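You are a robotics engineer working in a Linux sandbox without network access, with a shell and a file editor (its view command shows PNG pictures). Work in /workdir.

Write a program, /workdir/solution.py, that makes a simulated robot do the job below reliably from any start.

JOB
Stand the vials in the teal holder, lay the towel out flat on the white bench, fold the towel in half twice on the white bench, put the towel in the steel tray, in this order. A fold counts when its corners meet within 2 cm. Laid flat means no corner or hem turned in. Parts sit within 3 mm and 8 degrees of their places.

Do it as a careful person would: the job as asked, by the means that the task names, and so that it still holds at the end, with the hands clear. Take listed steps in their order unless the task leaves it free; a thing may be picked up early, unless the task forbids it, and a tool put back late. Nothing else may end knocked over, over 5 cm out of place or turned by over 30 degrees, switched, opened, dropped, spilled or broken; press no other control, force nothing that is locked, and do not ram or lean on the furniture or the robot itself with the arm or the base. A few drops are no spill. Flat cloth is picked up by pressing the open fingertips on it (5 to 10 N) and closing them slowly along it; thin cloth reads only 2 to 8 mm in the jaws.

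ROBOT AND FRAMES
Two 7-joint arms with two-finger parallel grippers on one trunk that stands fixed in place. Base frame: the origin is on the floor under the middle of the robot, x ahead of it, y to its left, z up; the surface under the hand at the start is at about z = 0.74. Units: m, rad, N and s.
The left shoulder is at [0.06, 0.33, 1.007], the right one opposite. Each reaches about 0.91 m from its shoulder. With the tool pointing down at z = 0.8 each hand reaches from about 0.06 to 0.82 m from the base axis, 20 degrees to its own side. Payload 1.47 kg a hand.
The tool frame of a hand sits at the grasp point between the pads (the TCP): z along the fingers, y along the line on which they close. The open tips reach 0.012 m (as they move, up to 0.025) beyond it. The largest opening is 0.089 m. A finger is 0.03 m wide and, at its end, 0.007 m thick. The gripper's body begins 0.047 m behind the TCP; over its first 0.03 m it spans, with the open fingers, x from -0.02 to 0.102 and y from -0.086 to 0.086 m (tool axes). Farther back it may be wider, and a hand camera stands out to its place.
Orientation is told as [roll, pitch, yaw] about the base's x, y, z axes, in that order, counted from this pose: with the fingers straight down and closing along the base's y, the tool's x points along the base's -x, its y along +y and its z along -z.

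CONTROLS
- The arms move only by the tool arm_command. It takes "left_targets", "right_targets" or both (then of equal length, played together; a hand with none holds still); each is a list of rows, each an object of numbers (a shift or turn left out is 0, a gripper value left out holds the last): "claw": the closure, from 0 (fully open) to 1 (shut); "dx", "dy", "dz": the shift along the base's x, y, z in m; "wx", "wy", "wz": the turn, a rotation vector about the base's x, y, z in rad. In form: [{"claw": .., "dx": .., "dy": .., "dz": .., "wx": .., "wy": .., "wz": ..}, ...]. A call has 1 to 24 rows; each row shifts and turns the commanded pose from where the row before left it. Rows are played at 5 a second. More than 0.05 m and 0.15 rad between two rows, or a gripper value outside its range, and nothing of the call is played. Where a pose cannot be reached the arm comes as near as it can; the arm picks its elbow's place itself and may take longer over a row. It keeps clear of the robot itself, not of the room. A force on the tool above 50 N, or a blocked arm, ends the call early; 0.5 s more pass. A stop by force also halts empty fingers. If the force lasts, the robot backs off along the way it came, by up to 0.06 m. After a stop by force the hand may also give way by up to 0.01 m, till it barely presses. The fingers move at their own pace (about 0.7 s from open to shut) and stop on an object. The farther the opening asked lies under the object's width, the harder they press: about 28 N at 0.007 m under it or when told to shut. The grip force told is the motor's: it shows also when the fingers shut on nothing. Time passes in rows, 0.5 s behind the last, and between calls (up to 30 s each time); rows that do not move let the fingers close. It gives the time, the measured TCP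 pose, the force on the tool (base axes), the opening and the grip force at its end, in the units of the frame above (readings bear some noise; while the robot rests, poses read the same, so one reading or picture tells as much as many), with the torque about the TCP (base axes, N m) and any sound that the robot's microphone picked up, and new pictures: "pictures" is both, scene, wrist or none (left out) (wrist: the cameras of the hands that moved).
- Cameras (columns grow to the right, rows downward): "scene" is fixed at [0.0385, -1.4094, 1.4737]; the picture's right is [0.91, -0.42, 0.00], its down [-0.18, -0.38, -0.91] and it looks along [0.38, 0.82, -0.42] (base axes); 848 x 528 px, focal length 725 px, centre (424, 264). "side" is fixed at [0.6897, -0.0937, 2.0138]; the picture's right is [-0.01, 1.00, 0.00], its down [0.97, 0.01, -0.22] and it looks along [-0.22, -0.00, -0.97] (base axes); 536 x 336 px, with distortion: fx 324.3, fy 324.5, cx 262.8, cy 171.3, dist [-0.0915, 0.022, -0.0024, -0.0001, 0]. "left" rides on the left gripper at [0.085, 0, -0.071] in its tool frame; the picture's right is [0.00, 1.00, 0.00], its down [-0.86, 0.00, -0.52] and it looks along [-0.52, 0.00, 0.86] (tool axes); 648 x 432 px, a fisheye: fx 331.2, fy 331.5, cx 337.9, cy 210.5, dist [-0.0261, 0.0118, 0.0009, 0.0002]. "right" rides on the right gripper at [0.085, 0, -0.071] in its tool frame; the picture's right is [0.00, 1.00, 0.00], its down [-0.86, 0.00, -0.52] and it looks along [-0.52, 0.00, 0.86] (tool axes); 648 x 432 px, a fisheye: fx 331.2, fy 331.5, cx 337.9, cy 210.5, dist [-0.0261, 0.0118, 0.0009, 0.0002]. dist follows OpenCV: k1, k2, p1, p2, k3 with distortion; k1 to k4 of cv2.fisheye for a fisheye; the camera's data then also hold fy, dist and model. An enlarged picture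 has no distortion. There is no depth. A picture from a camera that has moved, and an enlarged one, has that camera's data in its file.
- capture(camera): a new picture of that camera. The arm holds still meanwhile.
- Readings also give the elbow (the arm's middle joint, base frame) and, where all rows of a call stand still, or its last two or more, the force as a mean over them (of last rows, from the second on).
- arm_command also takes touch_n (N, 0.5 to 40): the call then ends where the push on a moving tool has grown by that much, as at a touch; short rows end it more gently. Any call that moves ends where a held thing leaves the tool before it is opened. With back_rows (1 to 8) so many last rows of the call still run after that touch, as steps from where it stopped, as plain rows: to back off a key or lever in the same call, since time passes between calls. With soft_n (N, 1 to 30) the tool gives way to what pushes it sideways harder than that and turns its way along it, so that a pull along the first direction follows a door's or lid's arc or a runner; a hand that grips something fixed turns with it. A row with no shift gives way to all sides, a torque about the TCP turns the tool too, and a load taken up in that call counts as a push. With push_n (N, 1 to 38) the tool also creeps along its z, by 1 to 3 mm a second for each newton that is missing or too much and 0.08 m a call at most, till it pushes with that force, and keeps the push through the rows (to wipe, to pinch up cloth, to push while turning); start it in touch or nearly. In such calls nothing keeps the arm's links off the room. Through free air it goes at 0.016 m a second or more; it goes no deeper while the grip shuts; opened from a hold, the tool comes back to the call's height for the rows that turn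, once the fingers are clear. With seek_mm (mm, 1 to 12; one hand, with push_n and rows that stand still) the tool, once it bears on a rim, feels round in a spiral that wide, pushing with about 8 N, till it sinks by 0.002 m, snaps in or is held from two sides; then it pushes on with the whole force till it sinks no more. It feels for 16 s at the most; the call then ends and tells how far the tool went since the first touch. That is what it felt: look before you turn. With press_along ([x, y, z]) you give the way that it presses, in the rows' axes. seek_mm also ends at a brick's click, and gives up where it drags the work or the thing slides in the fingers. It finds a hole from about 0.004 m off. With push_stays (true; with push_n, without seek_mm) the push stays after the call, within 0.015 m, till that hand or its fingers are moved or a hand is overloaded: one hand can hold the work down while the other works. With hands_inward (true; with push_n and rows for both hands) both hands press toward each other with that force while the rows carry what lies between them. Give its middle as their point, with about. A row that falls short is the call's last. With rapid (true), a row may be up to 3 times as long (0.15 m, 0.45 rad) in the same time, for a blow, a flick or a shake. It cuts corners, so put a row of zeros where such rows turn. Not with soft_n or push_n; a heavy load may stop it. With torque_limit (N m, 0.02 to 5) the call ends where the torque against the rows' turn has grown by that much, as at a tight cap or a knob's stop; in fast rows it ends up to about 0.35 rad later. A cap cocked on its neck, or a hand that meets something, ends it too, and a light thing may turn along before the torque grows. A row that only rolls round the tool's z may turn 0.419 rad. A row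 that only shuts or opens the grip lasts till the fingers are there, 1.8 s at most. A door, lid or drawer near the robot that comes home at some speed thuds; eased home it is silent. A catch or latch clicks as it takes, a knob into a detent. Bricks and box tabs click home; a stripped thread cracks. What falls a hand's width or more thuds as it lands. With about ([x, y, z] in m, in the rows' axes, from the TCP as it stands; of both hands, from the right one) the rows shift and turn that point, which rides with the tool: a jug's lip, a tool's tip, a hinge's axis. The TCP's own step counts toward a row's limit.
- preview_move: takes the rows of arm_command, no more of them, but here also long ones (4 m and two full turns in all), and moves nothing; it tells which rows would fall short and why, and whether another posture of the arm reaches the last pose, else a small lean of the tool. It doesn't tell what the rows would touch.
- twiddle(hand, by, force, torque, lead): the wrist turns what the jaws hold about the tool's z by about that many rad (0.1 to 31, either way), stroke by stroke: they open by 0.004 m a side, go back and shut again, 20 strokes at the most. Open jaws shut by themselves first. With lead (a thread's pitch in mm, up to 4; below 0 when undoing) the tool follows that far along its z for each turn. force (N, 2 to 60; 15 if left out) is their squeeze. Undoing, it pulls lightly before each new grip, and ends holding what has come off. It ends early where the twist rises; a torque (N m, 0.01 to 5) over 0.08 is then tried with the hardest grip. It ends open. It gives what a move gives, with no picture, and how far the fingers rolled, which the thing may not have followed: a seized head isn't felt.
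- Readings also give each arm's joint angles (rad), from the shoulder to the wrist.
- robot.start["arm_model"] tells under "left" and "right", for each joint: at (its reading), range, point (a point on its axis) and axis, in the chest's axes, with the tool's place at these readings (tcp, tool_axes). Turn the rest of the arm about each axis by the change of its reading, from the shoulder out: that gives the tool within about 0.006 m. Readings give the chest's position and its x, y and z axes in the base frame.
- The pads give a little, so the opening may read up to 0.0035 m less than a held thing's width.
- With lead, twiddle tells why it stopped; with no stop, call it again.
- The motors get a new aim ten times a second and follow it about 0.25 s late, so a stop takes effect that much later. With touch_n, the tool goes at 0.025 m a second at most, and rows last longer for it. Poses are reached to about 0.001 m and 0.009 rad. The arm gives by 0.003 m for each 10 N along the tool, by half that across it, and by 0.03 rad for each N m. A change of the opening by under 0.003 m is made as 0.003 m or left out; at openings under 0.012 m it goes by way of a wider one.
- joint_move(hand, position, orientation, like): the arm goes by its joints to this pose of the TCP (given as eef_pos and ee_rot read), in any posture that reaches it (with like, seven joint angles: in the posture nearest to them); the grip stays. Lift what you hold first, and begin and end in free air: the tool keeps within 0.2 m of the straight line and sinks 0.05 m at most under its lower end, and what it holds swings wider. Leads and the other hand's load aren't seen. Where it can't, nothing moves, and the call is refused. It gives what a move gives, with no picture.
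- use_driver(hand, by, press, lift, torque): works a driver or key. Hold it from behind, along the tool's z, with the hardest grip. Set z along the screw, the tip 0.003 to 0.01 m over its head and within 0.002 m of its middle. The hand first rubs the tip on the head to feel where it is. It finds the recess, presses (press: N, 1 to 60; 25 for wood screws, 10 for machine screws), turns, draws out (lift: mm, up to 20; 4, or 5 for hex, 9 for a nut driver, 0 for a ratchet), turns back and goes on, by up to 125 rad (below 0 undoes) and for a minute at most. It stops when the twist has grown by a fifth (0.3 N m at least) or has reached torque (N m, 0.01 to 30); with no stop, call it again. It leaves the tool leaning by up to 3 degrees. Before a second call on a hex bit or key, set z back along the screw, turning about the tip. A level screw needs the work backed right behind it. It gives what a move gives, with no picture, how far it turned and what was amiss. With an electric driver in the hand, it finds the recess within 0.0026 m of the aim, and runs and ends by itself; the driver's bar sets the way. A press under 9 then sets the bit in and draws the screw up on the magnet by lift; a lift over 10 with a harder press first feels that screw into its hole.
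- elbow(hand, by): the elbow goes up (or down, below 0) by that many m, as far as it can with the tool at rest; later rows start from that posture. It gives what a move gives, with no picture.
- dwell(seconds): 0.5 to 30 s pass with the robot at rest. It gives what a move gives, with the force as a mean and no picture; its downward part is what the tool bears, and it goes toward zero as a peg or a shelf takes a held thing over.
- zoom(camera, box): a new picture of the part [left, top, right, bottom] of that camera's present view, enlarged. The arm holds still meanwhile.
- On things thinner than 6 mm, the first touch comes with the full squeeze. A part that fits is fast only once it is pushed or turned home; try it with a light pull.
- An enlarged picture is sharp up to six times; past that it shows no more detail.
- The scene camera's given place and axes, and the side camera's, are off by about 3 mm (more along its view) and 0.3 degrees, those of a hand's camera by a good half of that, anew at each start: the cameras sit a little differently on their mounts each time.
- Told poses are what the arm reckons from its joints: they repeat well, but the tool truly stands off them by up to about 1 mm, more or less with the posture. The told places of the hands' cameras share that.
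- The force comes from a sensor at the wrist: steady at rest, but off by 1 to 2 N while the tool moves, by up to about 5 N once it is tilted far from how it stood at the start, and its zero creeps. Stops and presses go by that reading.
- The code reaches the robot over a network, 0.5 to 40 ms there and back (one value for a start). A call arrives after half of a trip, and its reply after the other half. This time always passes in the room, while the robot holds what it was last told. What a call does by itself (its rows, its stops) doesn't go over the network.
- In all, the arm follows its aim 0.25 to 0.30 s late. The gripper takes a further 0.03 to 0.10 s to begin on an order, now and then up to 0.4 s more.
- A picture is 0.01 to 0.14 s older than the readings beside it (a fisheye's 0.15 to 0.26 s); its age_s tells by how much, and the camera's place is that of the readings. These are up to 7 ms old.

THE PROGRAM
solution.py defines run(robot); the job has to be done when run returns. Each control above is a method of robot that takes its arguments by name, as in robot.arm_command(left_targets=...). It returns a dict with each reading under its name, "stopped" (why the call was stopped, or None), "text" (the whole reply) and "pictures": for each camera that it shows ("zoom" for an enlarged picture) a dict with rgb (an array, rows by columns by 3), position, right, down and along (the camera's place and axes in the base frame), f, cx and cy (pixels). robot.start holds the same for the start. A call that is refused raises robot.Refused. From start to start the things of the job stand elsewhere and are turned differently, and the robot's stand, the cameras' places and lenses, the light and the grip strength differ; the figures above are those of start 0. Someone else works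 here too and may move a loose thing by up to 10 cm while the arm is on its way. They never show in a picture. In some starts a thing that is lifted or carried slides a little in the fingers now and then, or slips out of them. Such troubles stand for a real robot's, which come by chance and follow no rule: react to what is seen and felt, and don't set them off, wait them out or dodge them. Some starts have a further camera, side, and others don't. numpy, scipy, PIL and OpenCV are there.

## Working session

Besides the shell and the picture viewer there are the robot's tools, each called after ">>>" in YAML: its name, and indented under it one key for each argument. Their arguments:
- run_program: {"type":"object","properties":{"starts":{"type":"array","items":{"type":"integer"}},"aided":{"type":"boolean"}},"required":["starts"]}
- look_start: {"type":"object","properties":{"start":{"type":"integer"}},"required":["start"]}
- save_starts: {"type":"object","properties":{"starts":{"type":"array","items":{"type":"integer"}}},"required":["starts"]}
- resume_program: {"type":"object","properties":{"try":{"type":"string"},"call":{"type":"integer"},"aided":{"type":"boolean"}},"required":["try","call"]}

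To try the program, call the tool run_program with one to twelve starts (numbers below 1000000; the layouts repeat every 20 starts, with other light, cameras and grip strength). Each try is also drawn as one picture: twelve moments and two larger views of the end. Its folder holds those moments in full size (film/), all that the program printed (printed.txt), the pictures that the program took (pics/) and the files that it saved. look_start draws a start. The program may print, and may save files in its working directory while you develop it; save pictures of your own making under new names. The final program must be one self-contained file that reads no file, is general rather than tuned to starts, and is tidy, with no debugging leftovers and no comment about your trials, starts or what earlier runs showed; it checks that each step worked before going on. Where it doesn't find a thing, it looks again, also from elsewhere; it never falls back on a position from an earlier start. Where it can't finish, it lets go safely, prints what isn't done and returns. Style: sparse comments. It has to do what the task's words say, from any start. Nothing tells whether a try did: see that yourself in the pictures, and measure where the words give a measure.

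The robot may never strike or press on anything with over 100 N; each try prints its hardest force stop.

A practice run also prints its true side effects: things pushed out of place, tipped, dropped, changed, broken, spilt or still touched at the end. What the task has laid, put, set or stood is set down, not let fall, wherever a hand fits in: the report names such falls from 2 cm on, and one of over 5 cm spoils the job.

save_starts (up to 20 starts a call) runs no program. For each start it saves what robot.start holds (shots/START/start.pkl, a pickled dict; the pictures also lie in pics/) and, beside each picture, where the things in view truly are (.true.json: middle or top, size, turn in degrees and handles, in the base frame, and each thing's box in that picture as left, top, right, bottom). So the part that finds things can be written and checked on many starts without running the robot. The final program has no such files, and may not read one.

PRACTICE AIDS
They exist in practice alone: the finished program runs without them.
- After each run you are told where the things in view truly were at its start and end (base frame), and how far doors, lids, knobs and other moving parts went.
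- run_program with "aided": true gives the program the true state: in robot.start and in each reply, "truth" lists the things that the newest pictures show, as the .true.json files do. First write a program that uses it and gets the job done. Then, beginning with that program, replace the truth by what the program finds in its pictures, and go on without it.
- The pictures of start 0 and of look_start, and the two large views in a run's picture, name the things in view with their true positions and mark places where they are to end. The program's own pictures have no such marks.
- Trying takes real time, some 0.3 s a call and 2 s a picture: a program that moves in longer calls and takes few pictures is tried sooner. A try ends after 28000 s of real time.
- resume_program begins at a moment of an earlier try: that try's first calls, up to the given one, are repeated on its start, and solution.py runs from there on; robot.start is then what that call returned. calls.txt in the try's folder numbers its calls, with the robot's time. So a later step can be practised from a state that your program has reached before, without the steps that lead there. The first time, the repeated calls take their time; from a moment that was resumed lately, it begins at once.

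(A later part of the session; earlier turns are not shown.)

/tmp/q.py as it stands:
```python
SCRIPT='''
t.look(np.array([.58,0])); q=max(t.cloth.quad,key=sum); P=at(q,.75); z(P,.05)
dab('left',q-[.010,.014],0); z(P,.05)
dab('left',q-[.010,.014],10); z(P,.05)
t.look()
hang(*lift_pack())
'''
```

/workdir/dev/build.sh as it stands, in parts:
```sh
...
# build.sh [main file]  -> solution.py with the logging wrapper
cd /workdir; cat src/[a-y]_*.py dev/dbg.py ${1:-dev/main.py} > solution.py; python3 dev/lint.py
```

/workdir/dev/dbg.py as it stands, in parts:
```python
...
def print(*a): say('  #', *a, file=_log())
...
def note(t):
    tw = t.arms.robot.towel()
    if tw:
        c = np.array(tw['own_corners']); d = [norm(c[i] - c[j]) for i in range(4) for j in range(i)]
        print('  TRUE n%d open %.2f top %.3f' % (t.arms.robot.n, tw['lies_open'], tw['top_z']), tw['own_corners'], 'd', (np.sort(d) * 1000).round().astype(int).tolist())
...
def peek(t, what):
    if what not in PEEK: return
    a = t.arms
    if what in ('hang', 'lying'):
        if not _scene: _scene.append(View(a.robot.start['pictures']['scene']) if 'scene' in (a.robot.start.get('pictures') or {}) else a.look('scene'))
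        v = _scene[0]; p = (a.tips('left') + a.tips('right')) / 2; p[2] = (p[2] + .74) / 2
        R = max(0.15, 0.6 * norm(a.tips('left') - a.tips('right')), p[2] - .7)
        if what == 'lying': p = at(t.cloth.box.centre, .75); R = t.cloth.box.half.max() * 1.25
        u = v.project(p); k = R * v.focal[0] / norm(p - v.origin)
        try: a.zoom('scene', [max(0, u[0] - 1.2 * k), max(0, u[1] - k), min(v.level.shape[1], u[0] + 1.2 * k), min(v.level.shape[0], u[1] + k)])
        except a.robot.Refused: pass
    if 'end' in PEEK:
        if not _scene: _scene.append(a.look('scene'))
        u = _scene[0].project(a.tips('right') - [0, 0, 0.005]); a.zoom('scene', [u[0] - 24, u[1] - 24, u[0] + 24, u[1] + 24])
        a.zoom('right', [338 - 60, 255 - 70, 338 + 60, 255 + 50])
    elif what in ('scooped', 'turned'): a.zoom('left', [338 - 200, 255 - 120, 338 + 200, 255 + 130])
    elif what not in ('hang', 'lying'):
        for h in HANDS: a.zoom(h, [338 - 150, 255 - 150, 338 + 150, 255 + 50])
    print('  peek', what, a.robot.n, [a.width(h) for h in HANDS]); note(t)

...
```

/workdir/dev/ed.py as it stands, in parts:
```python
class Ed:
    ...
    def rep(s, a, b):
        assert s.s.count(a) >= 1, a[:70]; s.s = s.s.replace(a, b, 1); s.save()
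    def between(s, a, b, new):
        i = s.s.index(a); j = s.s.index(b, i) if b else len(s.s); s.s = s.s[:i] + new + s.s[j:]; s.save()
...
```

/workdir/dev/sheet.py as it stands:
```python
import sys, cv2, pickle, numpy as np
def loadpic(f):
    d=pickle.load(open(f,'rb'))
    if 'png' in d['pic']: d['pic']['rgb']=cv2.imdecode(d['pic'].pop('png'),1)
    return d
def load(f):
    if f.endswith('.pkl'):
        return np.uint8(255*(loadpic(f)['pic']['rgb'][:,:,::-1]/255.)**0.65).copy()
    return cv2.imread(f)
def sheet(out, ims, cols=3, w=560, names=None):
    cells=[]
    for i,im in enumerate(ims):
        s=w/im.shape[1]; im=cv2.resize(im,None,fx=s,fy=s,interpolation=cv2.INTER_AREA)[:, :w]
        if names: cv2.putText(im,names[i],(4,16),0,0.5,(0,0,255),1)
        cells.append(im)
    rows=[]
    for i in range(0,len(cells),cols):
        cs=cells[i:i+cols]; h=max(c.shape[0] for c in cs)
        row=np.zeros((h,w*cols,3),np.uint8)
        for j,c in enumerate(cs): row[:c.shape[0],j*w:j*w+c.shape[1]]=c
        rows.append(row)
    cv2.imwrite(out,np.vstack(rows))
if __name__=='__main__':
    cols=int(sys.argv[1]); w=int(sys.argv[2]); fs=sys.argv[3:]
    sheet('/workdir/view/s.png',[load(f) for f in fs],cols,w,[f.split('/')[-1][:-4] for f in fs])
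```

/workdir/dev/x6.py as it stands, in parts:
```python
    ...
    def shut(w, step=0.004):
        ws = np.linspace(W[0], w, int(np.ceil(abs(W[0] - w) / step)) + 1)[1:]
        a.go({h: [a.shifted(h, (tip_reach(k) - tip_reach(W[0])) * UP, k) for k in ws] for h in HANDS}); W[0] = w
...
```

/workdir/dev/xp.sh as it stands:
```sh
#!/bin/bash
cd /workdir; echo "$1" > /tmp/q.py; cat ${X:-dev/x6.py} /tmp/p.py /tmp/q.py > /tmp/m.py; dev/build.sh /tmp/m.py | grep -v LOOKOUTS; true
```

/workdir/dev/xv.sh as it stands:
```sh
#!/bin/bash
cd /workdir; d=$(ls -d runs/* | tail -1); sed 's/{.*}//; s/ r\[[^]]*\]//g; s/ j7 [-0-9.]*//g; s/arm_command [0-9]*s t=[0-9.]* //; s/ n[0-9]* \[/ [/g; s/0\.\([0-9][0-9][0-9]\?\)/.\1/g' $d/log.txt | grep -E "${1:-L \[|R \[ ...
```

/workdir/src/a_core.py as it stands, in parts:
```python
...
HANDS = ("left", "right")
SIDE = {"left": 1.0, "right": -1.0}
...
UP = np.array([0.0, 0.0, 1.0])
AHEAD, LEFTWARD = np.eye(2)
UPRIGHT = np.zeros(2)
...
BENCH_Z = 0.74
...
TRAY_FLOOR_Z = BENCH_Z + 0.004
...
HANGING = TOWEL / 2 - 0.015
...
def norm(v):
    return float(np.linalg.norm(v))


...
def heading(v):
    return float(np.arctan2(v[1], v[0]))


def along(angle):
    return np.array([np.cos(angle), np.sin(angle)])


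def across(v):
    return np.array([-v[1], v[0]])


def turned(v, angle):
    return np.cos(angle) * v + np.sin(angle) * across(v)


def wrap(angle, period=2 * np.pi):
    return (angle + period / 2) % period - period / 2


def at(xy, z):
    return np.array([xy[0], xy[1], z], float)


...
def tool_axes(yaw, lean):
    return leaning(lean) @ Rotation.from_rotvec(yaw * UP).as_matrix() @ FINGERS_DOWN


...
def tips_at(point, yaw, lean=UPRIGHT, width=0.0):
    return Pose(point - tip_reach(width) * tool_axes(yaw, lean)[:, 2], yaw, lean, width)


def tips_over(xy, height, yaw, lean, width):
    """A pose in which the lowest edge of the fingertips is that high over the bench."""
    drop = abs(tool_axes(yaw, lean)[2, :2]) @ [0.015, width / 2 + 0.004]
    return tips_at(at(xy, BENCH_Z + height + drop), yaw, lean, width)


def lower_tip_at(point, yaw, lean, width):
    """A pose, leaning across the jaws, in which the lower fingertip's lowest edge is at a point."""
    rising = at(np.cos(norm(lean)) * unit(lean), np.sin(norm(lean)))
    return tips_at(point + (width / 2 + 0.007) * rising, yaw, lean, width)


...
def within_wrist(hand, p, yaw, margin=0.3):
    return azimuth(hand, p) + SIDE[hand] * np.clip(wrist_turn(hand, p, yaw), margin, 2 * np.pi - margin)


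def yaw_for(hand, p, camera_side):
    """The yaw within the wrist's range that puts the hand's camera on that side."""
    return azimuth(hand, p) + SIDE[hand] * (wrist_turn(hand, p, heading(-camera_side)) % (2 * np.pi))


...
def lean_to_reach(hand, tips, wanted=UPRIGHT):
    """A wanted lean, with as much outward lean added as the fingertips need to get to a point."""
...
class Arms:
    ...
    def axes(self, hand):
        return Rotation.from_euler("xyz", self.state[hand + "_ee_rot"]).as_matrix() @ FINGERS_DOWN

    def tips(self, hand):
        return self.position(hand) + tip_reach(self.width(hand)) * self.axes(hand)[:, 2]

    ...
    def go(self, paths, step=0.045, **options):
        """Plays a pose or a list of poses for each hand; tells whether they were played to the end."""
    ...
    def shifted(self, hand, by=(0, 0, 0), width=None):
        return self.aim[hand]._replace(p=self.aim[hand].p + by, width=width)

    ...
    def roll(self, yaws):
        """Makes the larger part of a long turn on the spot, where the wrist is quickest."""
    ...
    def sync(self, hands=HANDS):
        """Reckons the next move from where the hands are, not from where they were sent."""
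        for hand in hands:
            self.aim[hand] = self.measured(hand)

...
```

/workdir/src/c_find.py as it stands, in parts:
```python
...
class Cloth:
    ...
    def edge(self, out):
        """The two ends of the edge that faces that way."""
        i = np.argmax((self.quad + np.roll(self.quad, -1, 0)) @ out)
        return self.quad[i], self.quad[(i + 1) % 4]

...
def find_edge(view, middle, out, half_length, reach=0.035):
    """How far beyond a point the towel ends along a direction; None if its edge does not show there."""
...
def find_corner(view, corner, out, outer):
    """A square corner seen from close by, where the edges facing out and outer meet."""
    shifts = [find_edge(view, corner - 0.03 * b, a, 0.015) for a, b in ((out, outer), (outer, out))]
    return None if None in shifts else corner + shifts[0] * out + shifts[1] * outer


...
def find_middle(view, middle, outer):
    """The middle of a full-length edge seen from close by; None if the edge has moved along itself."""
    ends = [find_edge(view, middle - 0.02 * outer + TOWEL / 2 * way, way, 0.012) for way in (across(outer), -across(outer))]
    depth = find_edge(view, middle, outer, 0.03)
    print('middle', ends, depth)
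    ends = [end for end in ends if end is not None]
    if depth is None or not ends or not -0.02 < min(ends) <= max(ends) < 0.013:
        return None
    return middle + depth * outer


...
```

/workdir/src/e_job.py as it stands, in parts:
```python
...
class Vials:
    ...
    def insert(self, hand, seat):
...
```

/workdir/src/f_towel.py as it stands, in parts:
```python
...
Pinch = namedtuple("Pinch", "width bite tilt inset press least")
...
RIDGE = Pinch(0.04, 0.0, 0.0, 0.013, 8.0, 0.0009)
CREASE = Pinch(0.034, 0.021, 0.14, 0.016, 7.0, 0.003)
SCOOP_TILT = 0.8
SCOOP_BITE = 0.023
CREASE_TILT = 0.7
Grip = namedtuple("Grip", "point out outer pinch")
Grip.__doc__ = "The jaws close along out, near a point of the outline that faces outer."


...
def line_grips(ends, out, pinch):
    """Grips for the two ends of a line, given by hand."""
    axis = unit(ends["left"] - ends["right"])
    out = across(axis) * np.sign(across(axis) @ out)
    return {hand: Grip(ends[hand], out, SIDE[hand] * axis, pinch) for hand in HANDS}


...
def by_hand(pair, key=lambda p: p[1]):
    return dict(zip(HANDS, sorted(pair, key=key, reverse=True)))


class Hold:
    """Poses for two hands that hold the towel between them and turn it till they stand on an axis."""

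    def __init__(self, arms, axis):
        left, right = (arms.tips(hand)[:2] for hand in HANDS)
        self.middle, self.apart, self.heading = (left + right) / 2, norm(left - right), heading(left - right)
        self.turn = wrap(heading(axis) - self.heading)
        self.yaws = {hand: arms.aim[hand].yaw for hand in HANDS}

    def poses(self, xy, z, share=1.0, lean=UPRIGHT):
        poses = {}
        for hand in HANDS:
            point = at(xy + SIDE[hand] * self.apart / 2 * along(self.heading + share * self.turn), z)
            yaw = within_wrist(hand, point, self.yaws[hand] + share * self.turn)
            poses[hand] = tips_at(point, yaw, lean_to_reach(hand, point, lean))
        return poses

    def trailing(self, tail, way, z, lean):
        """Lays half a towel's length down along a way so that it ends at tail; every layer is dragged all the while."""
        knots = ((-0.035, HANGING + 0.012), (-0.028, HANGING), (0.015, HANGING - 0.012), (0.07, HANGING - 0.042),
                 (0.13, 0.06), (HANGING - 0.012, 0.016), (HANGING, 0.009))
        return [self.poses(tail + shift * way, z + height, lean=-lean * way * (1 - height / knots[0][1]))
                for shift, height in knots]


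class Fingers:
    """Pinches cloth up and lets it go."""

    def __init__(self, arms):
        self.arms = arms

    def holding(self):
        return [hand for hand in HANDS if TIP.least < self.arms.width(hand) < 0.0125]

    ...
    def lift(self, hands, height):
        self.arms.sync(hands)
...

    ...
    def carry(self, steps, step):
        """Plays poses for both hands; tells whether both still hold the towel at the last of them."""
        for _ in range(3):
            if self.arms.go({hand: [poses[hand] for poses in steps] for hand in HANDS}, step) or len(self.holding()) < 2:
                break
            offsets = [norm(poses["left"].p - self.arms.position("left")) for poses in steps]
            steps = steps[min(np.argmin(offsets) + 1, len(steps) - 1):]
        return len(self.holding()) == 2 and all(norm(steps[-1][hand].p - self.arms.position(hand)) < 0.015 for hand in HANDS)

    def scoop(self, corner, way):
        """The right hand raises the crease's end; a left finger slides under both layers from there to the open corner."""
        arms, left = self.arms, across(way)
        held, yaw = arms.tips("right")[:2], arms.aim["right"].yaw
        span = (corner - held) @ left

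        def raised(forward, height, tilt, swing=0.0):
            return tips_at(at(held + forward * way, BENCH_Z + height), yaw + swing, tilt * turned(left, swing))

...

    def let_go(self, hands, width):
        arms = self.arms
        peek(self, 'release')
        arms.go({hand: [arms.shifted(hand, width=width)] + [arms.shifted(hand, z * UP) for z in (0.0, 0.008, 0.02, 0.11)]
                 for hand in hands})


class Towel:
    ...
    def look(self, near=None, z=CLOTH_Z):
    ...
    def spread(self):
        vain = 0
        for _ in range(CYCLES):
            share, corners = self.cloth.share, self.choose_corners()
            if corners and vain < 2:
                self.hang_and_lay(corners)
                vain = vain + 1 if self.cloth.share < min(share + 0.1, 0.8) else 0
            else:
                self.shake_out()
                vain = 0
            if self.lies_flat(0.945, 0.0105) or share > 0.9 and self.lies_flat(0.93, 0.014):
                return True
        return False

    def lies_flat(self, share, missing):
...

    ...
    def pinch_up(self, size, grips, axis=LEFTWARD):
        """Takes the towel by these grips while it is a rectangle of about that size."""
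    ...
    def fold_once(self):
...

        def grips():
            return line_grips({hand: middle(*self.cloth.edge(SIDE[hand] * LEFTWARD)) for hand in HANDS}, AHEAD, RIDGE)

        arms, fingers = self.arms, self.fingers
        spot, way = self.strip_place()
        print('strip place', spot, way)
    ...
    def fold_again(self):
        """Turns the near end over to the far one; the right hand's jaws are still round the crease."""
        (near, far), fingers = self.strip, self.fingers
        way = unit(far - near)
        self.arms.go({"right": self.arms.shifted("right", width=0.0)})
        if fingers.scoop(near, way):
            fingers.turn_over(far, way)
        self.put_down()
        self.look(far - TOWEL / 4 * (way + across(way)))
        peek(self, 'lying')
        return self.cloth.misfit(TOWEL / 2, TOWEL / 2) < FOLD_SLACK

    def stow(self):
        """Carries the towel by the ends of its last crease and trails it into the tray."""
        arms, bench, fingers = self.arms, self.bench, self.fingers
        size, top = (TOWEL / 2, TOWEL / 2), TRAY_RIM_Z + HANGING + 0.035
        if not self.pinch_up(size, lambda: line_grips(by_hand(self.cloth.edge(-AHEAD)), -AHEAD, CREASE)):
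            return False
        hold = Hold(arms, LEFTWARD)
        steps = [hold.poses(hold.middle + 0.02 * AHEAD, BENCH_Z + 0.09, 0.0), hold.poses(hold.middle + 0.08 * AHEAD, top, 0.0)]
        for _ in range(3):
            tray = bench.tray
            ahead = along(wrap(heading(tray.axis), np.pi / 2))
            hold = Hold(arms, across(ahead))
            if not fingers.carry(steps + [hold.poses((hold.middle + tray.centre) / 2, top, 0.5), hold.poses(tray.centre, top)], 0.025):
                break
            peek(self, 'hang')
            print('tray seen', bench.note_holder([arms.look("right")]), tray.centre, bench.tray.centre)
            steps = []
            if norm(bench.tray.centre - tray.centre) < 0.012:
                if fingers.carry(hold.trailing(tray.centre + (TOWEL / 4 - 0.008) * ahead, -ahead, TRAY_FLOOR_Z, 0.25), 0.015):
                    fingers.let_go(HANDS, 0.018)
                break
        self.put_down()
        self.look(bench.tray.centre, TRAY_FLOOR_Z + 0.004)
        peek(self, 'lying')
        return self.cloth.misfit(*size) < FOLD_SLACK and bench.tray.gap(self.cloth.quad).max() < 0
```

View /workdir/view/s.png

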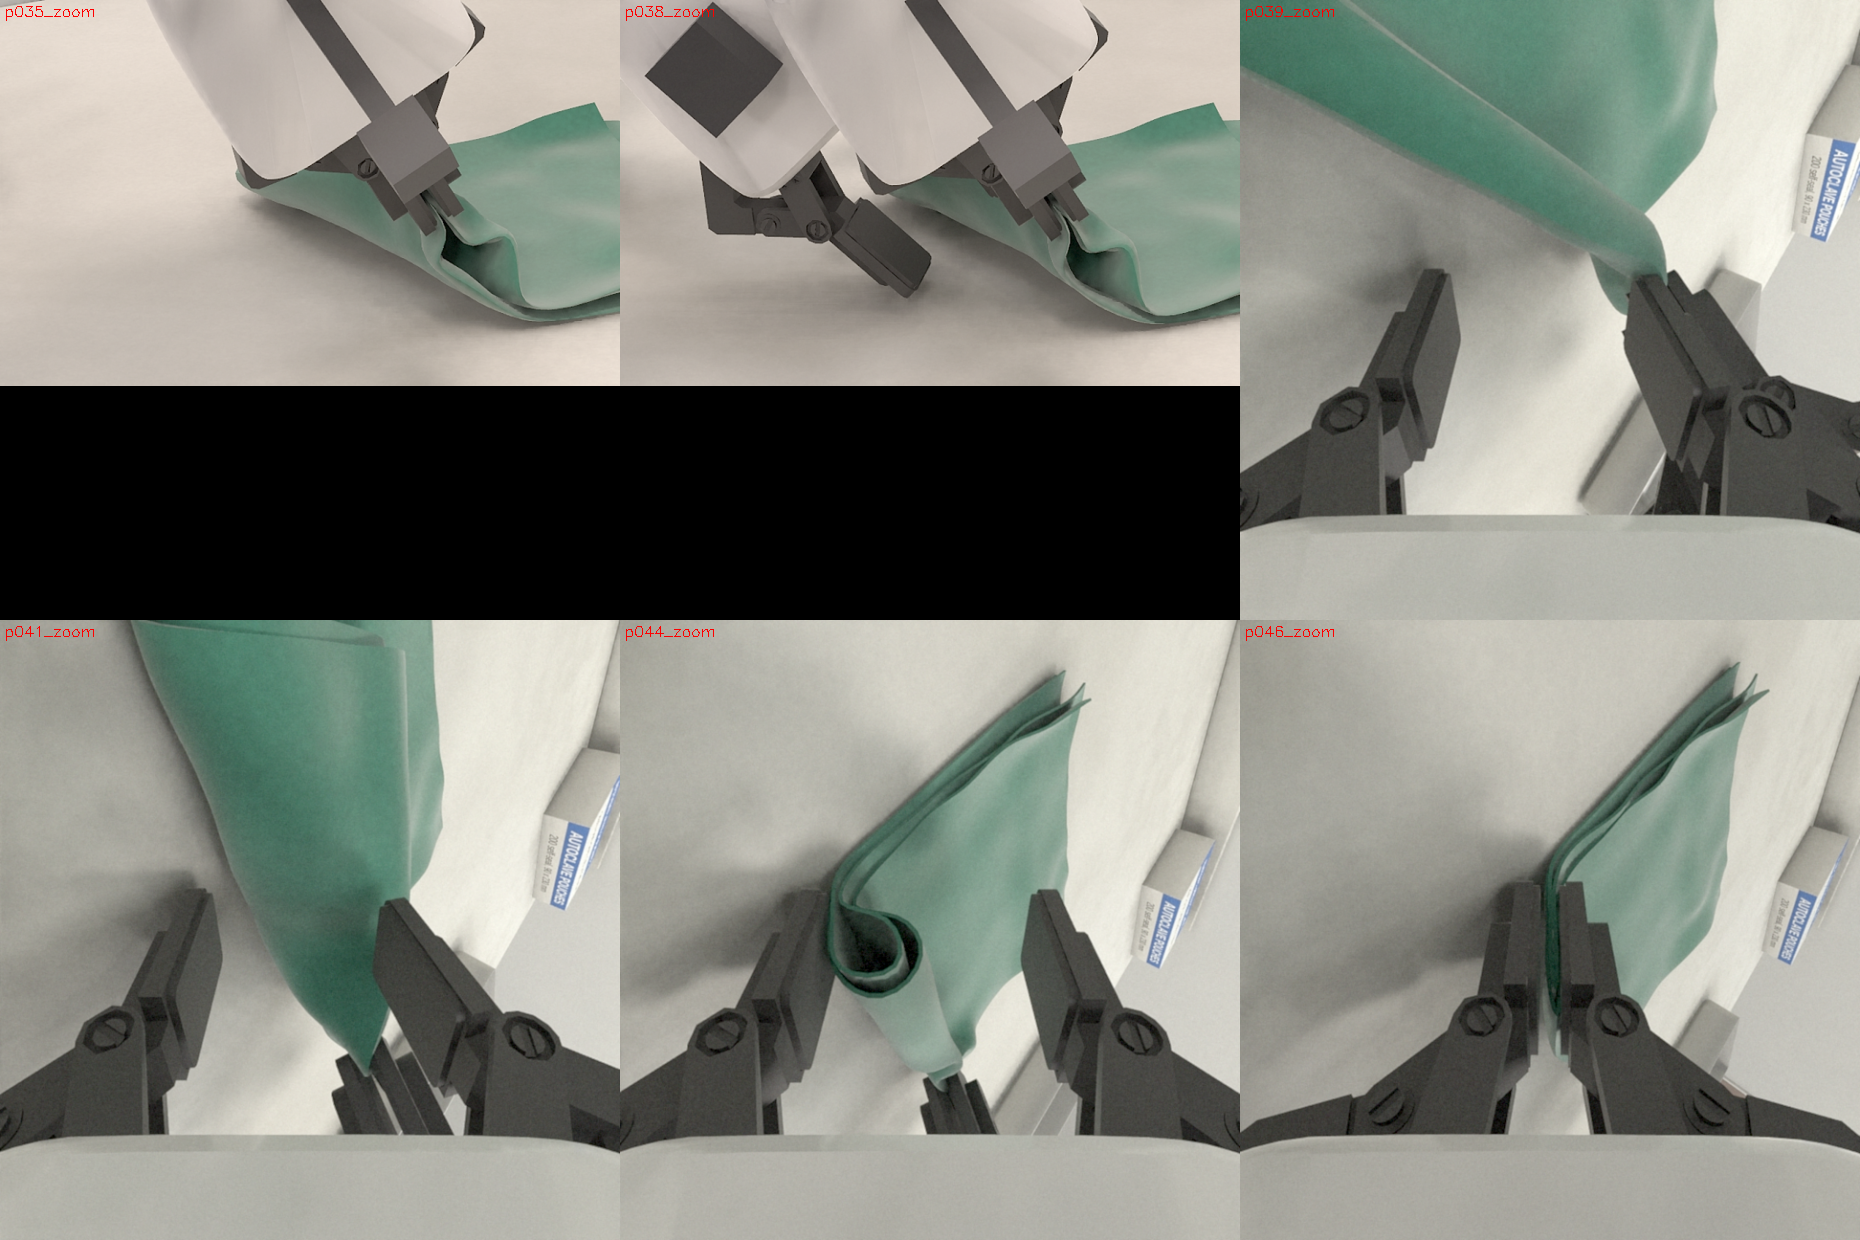

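```bash
cd /workdir
for s in 361 364 366 388 375 371; do echo == $s; sed -n '/NOTE hem/,/== fold_once/p' runs/056_start$s/log.txt | grep -E "# (cloth|  TRUE|widths|apart)" | sed 's/ quad.*//; s/0\.\([0-9]\)/.\1/g' | cut -c1-170 | head -8; done; cat dev/ed.py
```

```text
== 361
  # widths [.0028, .0028]
  # apart .3197486287787699 [ .1 -1.8 -.1] [-.3  1.7 -.3] .0028 .0028
  # cloth share .942 whole 1 ragged .005 sides [.358 .336 .358 .339] missing [.004 .003 .003 .001]
  #   TRUE n51 open .95 top .755 [[.32, -.134, .745], [.667, -.135, .746], [.672, .22, .741], [.333, .22, .741]] d [339, 347, 354, 355, 487, 499]
  # widths [.0028, .002]
  # apart .3287767657497406 [ .4 -2.1 -.3] [ 0.   2.4 -.5] .0028 .002
  # cloth share .976 whole 1 ragged .003 sides [.361 .35  .36  .346] missing [.007 .003 .005 .004]
  #   TRUE n69 open .99 top .750 [[.322, -.123, .745], [.673, -.133, .746], [.685, .219, .741], [.339, .234, .741]] d [346, 351, 352, 357, 496, 499]
== 364
  # widths [.0085, .0027]
  # apart .3255392067378642 [ 0.  -1.6 -.3] [-.3  1.6 -.2] .0088 .0027
  # cloth share .967 whole 1 ragged .004 sides [.358 .344 .359 .352] missing [.011 .005 .006 .003]
  #   TRUE n55 open .98 top .758 [[.321, -.254, .746], [.657, -.26, .758], [.673, .094, .741], [.326, .095, .741]] d [336, 347, 349, 355, 486, 495]
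  # widths [.0027, .002]
  # apart .32968337130201686 [ .3 -2.6 -.2] [-.1  2.4 -.4] .0027 .002
  # cloth share .980 whole 1 ragged .002 sides [.362 .352 .359 .347] missing [.004 .004 .003 .003]
  #   TRUE n73 open .99 top .753 [[.338, -.262, .745], [.69, -.252, .753], [.681, .1, .741], [.332, .094, .744]] d [349, 352, 352, 356, 498, 499]
== 366
  # widths [.0035, .0027]
  # apart .31972198629339704 [-.1 -1.3  0. ] [-.2  1.4 -.2] .0035 .0027
  # cloth share .931 whole 1 ragged .006 sides [.349 .356 .355 .326] missing [.004 .011 .007 .004]
  #   TRUE n51 open .96 top .755 [[.369, -.195, .742], [.713, -.17, .752], [.683, .183, .741], [.345, .145, .741]] d [340, 341, 345, 354, 485, 491]
  # widths [.0027, .002]
  # apart .32735994810569236 [ 0.  -1.5  0. ] [-.1  2.  -.4] .0027 .002
  # cloth share .953 whole 1 ragged .002 sides [.356 .346 .355 .343] missing [.003 .006 .003 .005]
  #   TRUE n69 open .97 top .749 [[.38, -.202, .741], [.727, -.202, .744], [.733, .149, .741], [.384, .153, .741]] d [347, 349, 351, 355, 494, 498]
== 388
  # widths [.0104, .0028]
  # apart .3215555986653147 [ .4 -1.4  .1] [.1 1.7 .2] .01 .0028
  # cloth share .976 whole 1 ragged .005 sides [.357 .352 .356 .354] missing [.011 .006 .007 .001]
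  #   TRUE n50 open 1.00 top .757 [[.323, -.175, .742], [.662, -.179, .757], [.675, .175, .741], [.328, .175, .745]] d [339, 347, 350, 355, 487, 496]
  # widths [.0028, .002]
  # apart .32996327657848307 [-.1 -2.  -.1] [-.3  1.8  0. ] .0028 .002
  # cloth share .975 whole 1 ragged .004 sides [.357 .348 .358 .351] missing [.005 .003 .001 .004]
  #   TRUE n68 open .98 top .751 [[.338, -.179, .741], [.689, -.174, .75], [.683, .18, .741], [.336, .176, .75]] d [347, 351, 354, 355, 497, 498]
== 375
  # widths [.0029, .0029]
  # apart .3257632315655945 [ .1 -.5  0. ] [ .3  .4 -.1] .0029 .0029
  # cloth share .949 whole 1 ragged .004 sides [.356 .342 .356 .343] missing [.007 .001 .012 .002]
  #   TRUE n57 open .97 top .763 [[.378, -.214, .741], [.708, -.212, .741], [.718, .143, .741], [.372, .126, .763]] d [330, 341, 347, 355, 477, 493]
  # widths [.0029, .0029]
  # apart .3207601174207847 [ .5 -2.1  0. ] [ .5  1.6 -.6] .0029 .0029
  # cloth share .962 whole 1 ragged .003 sides [.353 .352 .35  .352] missing [.004 .017 .005 .007]
  #   TRUE n76 open .99 top .753 [[.38, -.221, .741], [.723, -.21, .745], [.731, .134, .741], [.382, .132, .751]] d [343, 344, 349, 353, 483, 499]
== 371
  # widths [.0029, .0029]
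  # apart .3229908294448326 [ .4 -1.8 -.5] [ 0.   1.9 -.1] .0029 .0029
  # cloth share .960 whole 1 ragged .004 sides [.357 .342 .355 .351] missing [.005 .005 .002 .002]
  #   TRUE n57 open .97 top .752 [[.364, -.208, .748], [.703, -.21, .742], [.711, .142, .741], [.36, .146, .741]] d [339, 351, 352, 354, 493, 494]
class Ed:
    def __init__(s, p): s.p = '/workdir/' + p; s.s = open(s.p).read()
    def rep(s, a, b):
        assert s.s.count(a) >= 1, a[:70]; s.s = s.s.replace(a, b, 1); s.save()
    def between(s, a, b, new):
        i = s.s.index(a); j = s.s.index(b, i) if b else len(s.s); s.s = s.s[:i] + new + s.s[j:]; s.save()
    def save(s): open(s.p, 'w').write(s.s)
```

```bash
cd /workdir && cp src/f_towel.py old/f_towel_056.py && python3 - <<'E'
import sys; sys.path.insert(0,'dev')
from ed import Ed
e=Ed('src/f_towel.py')
e.between('CREASE = Pinch(','Grip = namedtuple','''CREASE = Pinch(0.038, 0.026, 0.11, 0.016, 7.0, 0.003)
SCOOP_TILT = 0.8
CREASE_TILT = 0.7
''')
e.between('class Hold:','class Fingers:','''class Hold:
    """Poses for two hands that hold the towel between them and turn it till they stand on an axis."""

    def __init__(self, arms, axis, overbite=0.0):
        self.overbite = {"left": overbite, "right": 0.0}
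        left, right = ((arms.tips(hand) - self.overbite[hand] * arms.axes(hand)[:, 2])[:2] for hand in HANDS)
        self.middle, self.apart, self.heading = (left + right) / 2, norm(left - right), heading(left - right)
        self.turn = wrap(heading(axis) - self.heading)
        self.yaws = {hand: arms.aim[hand].yaw for hand in HANDS}

    def poses(self, xy, z, share=1.0, lean=UPRIGHT, drape=UPRIGHT):
        """drape: the way the towel leaves the jaws, told like a lean."""
        poses = {}
        for hand in HANDS:
            point = at(xy + SIDE[hand] * self.apart / 2 * along(self.heading + share * self.turn), z)
            yaw = within_wrist(hand, point, self.yaws[hand] + share * self.turn)
            point += self.overbite[hand] * tool_axes(yaw, drape + lean_to_reach(hand, point, lean) - lean)[:, 2]
            poses[hand] = tips_at(point, yaw, lean_to_reach(hand, point, lean))
        return poses

    def trailing(self, tail, way, z, lean):
        """Lays half a towel's length down along a way from tail on; every layer is dragged all the while."""
        top = HANGING + 0.012
        knots = ((-0.035, top), (-0.028, HANGING), (0.015, HANGING - 0.012), (0.07, HANGING - 0.042),
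                 (0.13, 0.06), (HANGING - 0.012, 0.016), (HANGING, 0.009))
        return [self.poses(tail + shift * way, z + height, 1.0, *np.outer((lean, np.pi / 2), (height / top - 1) * way))
                for shift, height in knots]


''')
e.between('    def scoop(self','    def let_go(','''    def scoop(self, corner, way, raised, entry, depth, opening, least):
        """While the right hand raises an edge, a left finger slides under it and on to the corner; there the jaws shut."""
        arms, left = self.arms, across(way)

        def under(inset, forward, height=0.002, width=opening):
            point = at(corner - max(inset, 0.018) * left + forward * way, BENCH_Z + height)
            return lower_tip_at(point, yaw_for("left", corner, -left), SCOOP_TILT * way, width)

        (low, high), ready = raised, under(0.0, -0.03, 0.12)
        arms.go({"left": arms.aim["left"]._replace(p=ready.p + at(0.1 * way + 0.05 * left, 0.1))})
        arms.roll({"left": ready.yaw})
        for _ in range(3):
            if "right" not in self.holding() or not arms.go({"left": ready}):
                break
            arms.go({"right": [low, high]}, step=0.01)
            arms.go({"left": [under(entry - 0.044, -0.06, 0.06), under(entry, -0.05, 0.03)] + 2 * [under(entry, -0.01, 0.006)]})
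            arms.sync(["left"])
            peek(self, 'entry')
            if (arms.go({"left": [under(entry, 0.01), under(entry, depth + 0.013), under(entry - 0.034, depth + 0.01)]}, step=0.006)
                    and arms.go({"left": under(entry - 0.074, depth + 0.005), "right": low}, step=0.005)
                    and arms.go({"left": under(0.0, depth)}, step=0.005, touch_n=8.0)):
                peek(self, 'scooped')
                arms.go({"left": [under(0.0, depth, width=width) for width in (*np.arange(opening - 0.008, 0.01, -0.01), 0.0)]})
                print('widths', [arms.width(h) for h in HANDS])
                if len(self.holding()) == 2 and least < arms.width("left") < 0.008:
                    return True
            arms.go({"left": [arms.shifted("left", 0.006 * UP, 0.02), arms.shifted("left", at(-0.05 * way, 0.016))]}, step=0.01)
        return False

    def take_strip(self, corner, way):
        """Both layers of the open corner for the left hand; the right hand's jaws are still round the crease."""
        arms, left = self.arms, across(way)
        arms.go({"right": arms.shifted("right", width=0.0)})
        held, yaw = arms.tips("right")[:2], arms.aim["right"].yaw
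        raised = [tips_at(at(held + forward * way, BENCH_Z + height), yaw + swing, tilt * turned(left, swing))
                  for forward, height, tilt, swing in ((0.005, 0.03, CREASE_TILT, 0.0), (0.014, 0.056, 1.05, 0.25))]
        return self.scoop(corner, way, raised, (corner - held) @ left - 0.021, 0.018, 0.08, 0.88 * min(arms.width("right"), 0.0024))

    def take_pack(self, corner, way):
        """All layers of the crease's open end for the left hand; the right hand holds its closed end."""
        arms, left = self.arms, across(way)
        self.lift(["right"], 0.018)
        held, yaw = arms.tips("right")[:2], arms.aim["right"].yaw
        raised = [tips_at(at(held + forward * way + inward * left, BENCH_Z + height), yaw, tilt * left)
                  for forward, inward, height, tilt in ((0.006, 0.002, 0.022, 0.2), (0.038, 0.022, 0.07, 0.55))]
        seen = find_corner(arms.look("left"), corner, -way, left)
        print('pack corner', corner, seen)
        return seen is not None and self.scoop(seen, way, raised, 0.05, 0.023, 0.05, 0.003)

    def turn_over(self, far, way):
        """Carries the end that both hands hold over to the far one; the right hand rolls over with it."""
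        arms, left = self.arms, across(way)
        start, yaws = {hand: arms.tips(hand) for hand in HANDS}, {hand: arms.aim[hand].yaw for hand in HANDS}
        apart = (start["left"] - start["right"])[:2] @ left

        def poses(share):
            ends = {"left": at(far - 0.035 * way - 0.009 * left, BENCH_Z + FLIP_END),
                    "right": at(far - 0.013 * way - (0.009 + apart) * left, BENCH_Z + 0.014)}
            points = {hand: start[hand] + np.sin(np.pi * share / 2) ** 2 * (ends[hand] - start[hand])
                      + 0.105 * np.sin(np.pi * share) * UP for hand in HANDS}
            leans = {"left": np.interp(share, (0.0, 0.7), (SCOOP_TILT, -0.45)) * way, "right": CREASE_TILT * left}
            rolls = {"left": 0.0, "right": -np.pi * min(1.0, 1.1 * share)}
            return {hand: tips_at(p, yaws[hand] + rolls[hand], lean_to_reach(hand, p, leans[hand])) for hand, p in points.items()}

        for shares, out, aside in (((0.125, 0.25, 0.375, 0.5, 0.5), left, way), ((0.625, 0.75, 0.85, 0.85), way, left)):
            if not self.carry([poses(share) for share in shares], 0.02):
                return
            far = far + (find_edge(arms.look("left"), far - 0.03 * aside, out, 0.015) or 0.0) * out
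            print('far', far); note(self)
        if self.carry([poses(0.93), poses(1.0)], 0.02):
            peek(self, 'turned')
            arms.go({hand: [arms.shifted(hand, width=width)] + [arms.shifted(hand, at(k * off, z)) for k, z in ((0, 0), (1, 0.01), (1.5, 0.08))]
                     for hand, width, off in (("left", 0.04, 0.02 * way), ("right", 0.014, -0.02 * left))}, step=0.02)
            self.pat("left", far - 0.012 * (way + left), BENCH_Z)

    def pat(self, hand, xy, z):
        """Presses curled corners flat."""
        def over(height):
            return tips_over(xy, z - BENCH_Z + height, yaw, lean_to_reach(hand, at(xy, z)), 0.0)

        yaw = self.arms.aim[hand].yaw
        if self.arms.go({hand: [over(0.08), over(0.05), over(0.05)]}):
            peek(self, 'pat')
            self.arms.sync([hand])
            self.arms.go({hand: [over(height) for height in (0.02, 0.008, 0.0, 0.0, 0.0, 0.06)]}, step=0.015)

''')
e.rep('''            if self.lies_flat(0.945, 0.0105) or share > 0.9 and self.lies_flat(0.93, 0.014):''','''            if self.lies_flat(0.935, 0.012) or share > 0.9 and self.lies_flat(0.925, 0.018):''')
e.rep('''        """Turns the near end over to the far one; the right hand's jaws are still round the crease."""
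''','')
e.rep('''        self.arms.go({"right": self.arms.shifted("right", width=0.0)})
        if fingers.scoop(near, way):''','''        if fingers.take_strip(near, way):''')
e.between('''        if not self.pinch_up(size, lambda: line_grips(by_hand''','''        for _ in range(3):
            tray = bench.tray''','''        if not self.pinch_up(size, lambda: {"right": grips()["right"]}):
            return False
        taken = fingers.take_pack(grips()["left"].point, -grips()["left"].out)
        hold = Hold(arms, LEFTWARD, PACK_OVERBITE)
        steps = [hold.poses(hold.middle + 0.03 * AHEAD, BENCH_Z + 0.09, 0.0, 0.15 * AHEAD, 0.4 * AHEAD),
                 hold.poses(hold.middle + 0.06 * AHEAD, top, 0.0)]
''')
e.rep('''        for _ in range(3):
            tray = bench.tray''','''        for _ in range(3 * taken):
            tray = bench.tray''')
e.rep('''        arms, bench, fingers = self.arms, self.bench, self.fingers
        size, top''','''        def grips():
            return line_grips(by_hand(self.cloth.edge(-AHEAD)), -AHEAD, CREASE)

        arms, bench, fingers = self.arms, self.bench, self.fingers
        size, top''')
e.rep('hold = Hold(arms, across(ahead))','hold = Hold(arms, across(ahead), PACK_OVERBITE)')
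e.rep('-ahead, TRAY_FLOOR_Z, 0.25), 0.015):\n                    fingers.let_go(HANDS, 0.018)','-ahead, TRAY_FLOOR_Z + 0.007, 0.3), 0.015):\n                    fingers.let_go(HANDS, 0.03)')
e.rep('CREASE_TILT = 0.7\n','CREASE_TILT = 0.7\nPACK_OVERBITE = 0.017\nFLIP_END = 0.02\n')
e=Ed('dev/dbg.py')
e.rep("what in ('scooped', 'turned')","what in ('scooped', 'turned', 'entry', 'pat')")
e=Ed('src/c_find.py')
e.rep('not -0.02 < min(ends) <= max(ends) < 0.013','not -0.02 < max(ends) < 0.013')
E
X=dev/x10.py dev/xp.sh "SCRIPT='''
import sys; G=Towel.run.__globals__; G['PEEK']=('entry','scooped','hang','lying','release'); G['FOLD_SLACK']=.02
t.look(np.array([.58,0])); print('stow', t.stow())
'''"; python3 dev/mock.py
```

```text
unused dab
unused lift_pack
0 None done 105
11 None done 105
4 None done 105
19 10 done 132
1 60 done 188
```

>>> resume_program:
  try: "056_start364"
  call: 122
  aided: true

```text
start 364: the program ran to its end; ended at 276 s after 41 calls; force stops 0; side effects: none; picture: runs/058_start364/film.png
truly, at the start (base frame, m): spore vial middle [0.361, 0.24, 0.774], turned -90.0 degrees; spore vial middle [0.361, 0.195, 0.774], turned -90.0 degrees; spore vial middle [0.361, 0.15, 0.774], turned -90.0 degrees; towel middle [0.573, 0.19, 0.761], its own corners [[0.573, 0.168, 0.741], [0.523, 0.067, 0.75], [0.646, 0.221, 0.741], [0.596, 0.336, 0.741]], 24% lying open; white bench top [0.643, -0.105, 0.74], turned -90.0 degrees; tray top [0.527, -0.415, 0.744], turned -90.0 degrees; steel tray middle [0.509, -0.415, 0.76], turned -90.0 degrees
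truly, at the end (base frame, m): spore vial middle [0.361, 0.24, 0.774], turned -90.0 degrees; spore vial middle [0.361, 0.195, 0.774], turned -90.0 degrees; spore vial middle [0.361, 0.15, 0.774], turned -90.0 degrees; towel middle [0.513, -0.419, 0.75], its own corners [[0.609, -0.345, 0.753], [0.616, -0.363, 0.763], [0.565, -0.315, 0.75], [0.597, -0.332, 0.751]], 26% lying open; white bench top [0.643, -0.105, 0.74], turned -90.0 degrees; tray top [0.527, -0.415, 0.744], turned -90.0 degrees; steel tray middle [0.509, -0.415, 0.76], turned -90.0 degrees
```

```bash
cd /workdir && W=150 dev/xv.sh; grep -o '^[0-9]* \|j7 [-0-9.]*' runs/058*/log.txt | tr '\n' ' ' | sed 's/j7//g'
```

```text
2 L [.5793,.1496,1.1402] F[0.0,0.0,-0.6] w.0155 g0 R [.5802,-.1498,1.14] F[-0.2,-0.1,-0.4] w.0145 g0 
  # cloth share .256 whole 1 ragged .003 sides [.178 .181 .184 .183] missing [.005 .002 .009 .008] quad [[.491, -.079], [.67, -.083], [.681, .097], [.
  #   TRUE n4 open .27 top .764 [[.682, .087, .751], [.669, .089, .764], [.673, .094, .742], [.676, .095, .745]] d [4, 12, 15, 18, 21, 23]
5 R [.4962,-.0625,.8514] F[-0.2,-0.2,-0.3] w.0385 g0 
  # take right [ .4912 -.079 ] [ .4932 -.0771] -4.74 [ .1099 -.0035]
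7 R [.4979,-.0618,.7669] F[-0.6,-0.9,2.1] w.0385 g1 
8 R [.4981,-.0619,.7667] F[-1.9,-2.2,6.3] w.0387 g2 
9 R [.4982,-.0603,.7669] F[-2.6,-0.8,8.1] w.0240 g1 
10 R [.4999,-.0605,.7668] F[-0.1,0.4,6.3] w.0132 g3 
11 R [0.5,-.0612,.7674] F[-0.5,-0.4,7.2] w.0075 g22 
12 R [.4978,-.0618,.7977] F[-0.2,-0.2,-0.4] w.0040 g28 
  # widths [.004]
13 R [.4976,-.0613,.7824] F[-0.4,-0.2,-0.2] w.0040 g28 
  # pack corner [.497  .1038] [.4847 .0952]
15 L [.5611,.125,.9993] F[0.0,-0.2,0.1] w.0155 g0 
16 L [.5614,.1251,.9991] F[0.4,-0.5,-0.2] w.0155 g0 
17 L [.4589,.0782,.898] F[-0.4,-0.4,-0.7] w.0495 g0 
18 R [.5387,-.0531,.8307] F[-0.9,-0.9,-0.7] w.0040 g28 
19 L [.4781,.0456,.7845] F[0.0,0.1,0.0] w.0495 g0 
  #   peek entry 20 [.0495, .004]
  #   TRUE n20 open .18 top .839 [[.667, .073, .751], [.655, .074, .763], [.659, .081, .742], [.662, .082, .744]] d [4, 12, 14, 17, 22, 22]
21 L [.5234,.0753,.7811] F[0.0,-0.1,-0.3] w.0495 g0 
22 L [.5192,.0753,.7814] F[0.1,-0.3,-0.7] w.0495 g0 R [.5066,-.0637,.7862] F[-0.3,-0.3,-0.3] w.0040 g28 
23 L [.5136,.0758,.7812] F[0.0,-0.3,0.0] w.0495 g0 
  #   peek scooped 24 [.0495, .004]
  #   TRUE n24 open .21 top .782 [[.668, .072, .752], [.654, .074, .764], [.66, .081, .742], [.663, .081, .745]] d [4, 12, 16, 19, 22, 24]
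25 L [.4957,.0756,.7649] F[0.6,-0.1,1.2] w.0055 g6 
  # widths [.0055, .004]
26 L [.519,-.2048,.9815] F[2.0,0.8,-6.3] w.0027 g28 R [.5205,-.3398,1.0062] F[-2.1,0.1,6.1] w.0040 g28 
27 L [.5257,-.3448,.9855] F[-0.1,-0.5,-1.3] w.0027 g28 R [.5264,-.481,1.0034] F[-0.2,-0.2,-0.3] w.0040 g28 
  #   peek hang 29 [.0027, .004]
  #   TRUE n29 open .08 top .995 [[.548, -.356, .817], [.579, -.372, .811], [.523, -.351, .828], [.525, -.352, .822]] d [6, 24, 28, 35, 59, 62]
  # tray seen True [ .527 -.415] [ .5219 -.4157]
31 L [.4958,-.345,.8349] F[-0.2,0.3,-0.8] w.0027 g28 R [.4838,-.4815,.8454] F[-0.1,0.1,-0.2] w.0040 g27 
32 L [.4549,-.3452,.7832] F[-3.6,11.3,2.3] w.0027 g28 R [.4403,-.486,.7867] F[4.3,-11.1,2.7] w.0040 g28 
  #   peek release 34 [.0027, .004]
  #   TRUE n34 open .25 top .782 [[.609, -.345, .752], [.616, -.363, .763], [.565, -.314, .75], [.597, -.331, .75]] d [19, 22, 36, 39, 54, 72]
35 L [.4534,-.3466,.8908] F[-4.9,13.4,-0.8] w.0300 g0 R [.4385,-.4865,.8942] F[4.8,-13.5,-0.7] w.0300 g0 
36 L [.4483,-.0752,1.1401] F[-0.1,-0.5,0.5] w.0160 g0 R [.5217,-.4482,1.1398] F[0.2,-0.5,-0.3] w.0160 g0 
37 L [.4485,-.074,1.1396] F[0.0,-0.1,-0.6] w.0160 g0 
38 L [.4489,-.0737,1.1399] F[0.3,-0.2,-0.4] w.0160 g0 R [.5217,-.4479,1.1396] F[-0.3,-0.3,-0.4] w.0160 g0 
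  # cloth share .260 whole 1 ragged .035 sides [.184 .19  .191 .168] missing [.001 .011 .005 .019] quad [[.45, -.324], [.411, -.504], [.601, -.519], [
  #   TRUE n40 open .26 top .779 [[.609, -.345, .753], [.616, -.363, .763], [.565, -.315, .75], [.597, -.332, .751]] d [18, 22, 36, 38, 53, 71]
  #   peek lying 41 [.016, .016]
  #   TRUE n41 open .26 top .779 [[.609, -.345, .753], [.616, -.363, .763], [.565, -.315, .75], [.597, -.332, .751]] d [18, 22, 36, 38, 53, 71]
  # stow False
1  2   1.89  1.96 3  4      5   2.32 6    7   2.44 8   2.44 9   2.44 10   2.45 11   2.44 12   2.40   13   2.42 14    15   1.95 16   -1.18 17   0.45 18   1.64 19   0.85 20      21   0.83 22   0.84  2.07 23   0.85 24      25   0.93   26   -0.55  1.59 27   -0.41  1.32 28  29      30    31   -0.27  1.18 32   -0.17  0.71 33  34      35   -0.25  0.99 36   -0.45  1.33 37   2.43 38   2.43  1.33 39  40      41        
```

View /workdir/view/s.png

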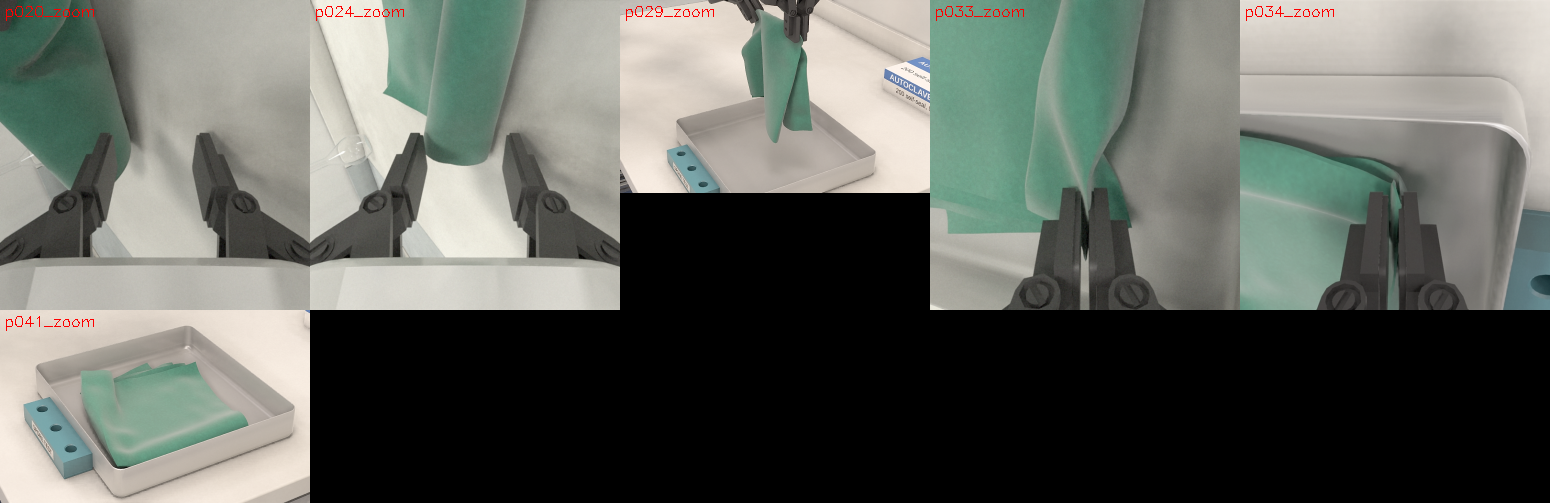

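```bash
cd /workdir && grep -E "^(26|27|31|32|35) " runs/058_start364/log.txt | cut -c1-220; python3 - <<'E'
import sys; sys.path.insert(0,'dev')
from ed import Ed
e=Ed('src/f_towel.py')
e.rep('''overbite=0.0):
        self.overbite = {"left": overbite, "right": 0.0}''','''overbite=0.0, toe_in=0.0):
        self.overbite, self.toe_in = {"left": overbite, "right": 0.0}, toe_in''')
e.between('''        poses = {}
        for hand in HANDS:
            point = at(xy + SIDE''','''        return poses''','''        poses = {}
        for hand in HANDS:
            outward = SIDE[hand] * along(self.heading + share * self.turn)
            point, wanted = at(xy + self.apart / 2 * outward, z), lean - self.toe_in * outward
            yaw = within_wrist(hand, point, self.yaws[hand] + share * self.turn)
            point += self.overbite[hand] * tool_axes(yaw, drape + lean_to_reach(hand, point, wanted) - lean)[:, 2]
            poses[hand] = tips_at(point, yaw, lean_to_reach(hand, point, wanted))
''')
e.rep('LEFTWARD, PACK_OVERBITE)','LEFTWARD, *PACK_HOLD)')
e.rep('across(ahead), PACK_OVERBITE)','across(ahead), *PACK_HOLD)')
e.rep('PACK_OVERBITE = 0.017','PACK_HOLD = (0.017, 0.25)')
e.rep('0.05, 0.023, 0.05, 0.003','0.055, 0.036, 0.06, 0.0035')
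e.rep('''(*np.arange(opening - 0.008, 0.01, -0.01), 0.0)]})
''','''(*np.arange(opening - 0.008, 0.01, -0.01), 0.0, 0.0)]})
''')
E
X=dev/x10.py dev/xp.sh "$(cat /tmp/q.py)"
```

```text
26 arm_command 31s t=258.1 L n24 [0.519,-0.2048,0.9815] r[-0.13,0.14,1.5] F[2.0,0.8,-6.3] w0.0027 g28 j7 -0.55 R n24 [0.5205,-0.3398,1.0062] r[-0.0,-0.01,1.52] F[-2.1,0.1,6.1] w0.0040 g28 j7 1.59 
27 arm_command 11s t=260.0 L n6 [0.5257,-0.3448,0.9855] r[-0.42,0.47,1.4] F[-0.1,-0.5,-1.3] w0.0027 g28 j7 -0.41 R n6 [0.5264,-0.481,1.0034] r[-0.0,0.0,1.51] F[-0.2,-0.2,-0.3] w0.0040 g28 j7 1.32 
31 arm_command 26s t=265.6 L n24 [0.4958,-0.345,0.8349] r[-0.41,0.26,1.44] F[-0.2,0.3,-0.8] w0.0027 g28 j7 -0.27 R n24 [0.4838,-0.4815,0.8454] r[-0.18,-0.01,1.5] F[-0.1,0.1,-0.2] w0.0040 g27 j7 1.18 
32 arm_command 10s t=267.3 L n6 [0.4549,-0.3452,0.7832] r[-0.42,0.17,1.44] F[-3.6,11.3,2.3] w0.0027 g28 j7 -0.17 R n6 [0.4403,-0.486,0.7867] r[-0.27,-0.05,1.5] F[4.3,-11.1,2.7] w0.0040 g28 j7 0.71 
35 arm_command 8s t=269.7 L n6 [0.4534,-0.3466,0.8908] r[-0.41,0.17,1.43] F[-4.9,13.4,-0.8] w0.0300 g0 j7 -0.25 R n6 [0.4385,-0.4865,0.8942] r[-0.27,-0.06,1.5] F[4.8,-13.5,-0.7] w0.0300 g0 j7 0.99 
unused dab
unused lift_pack
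```

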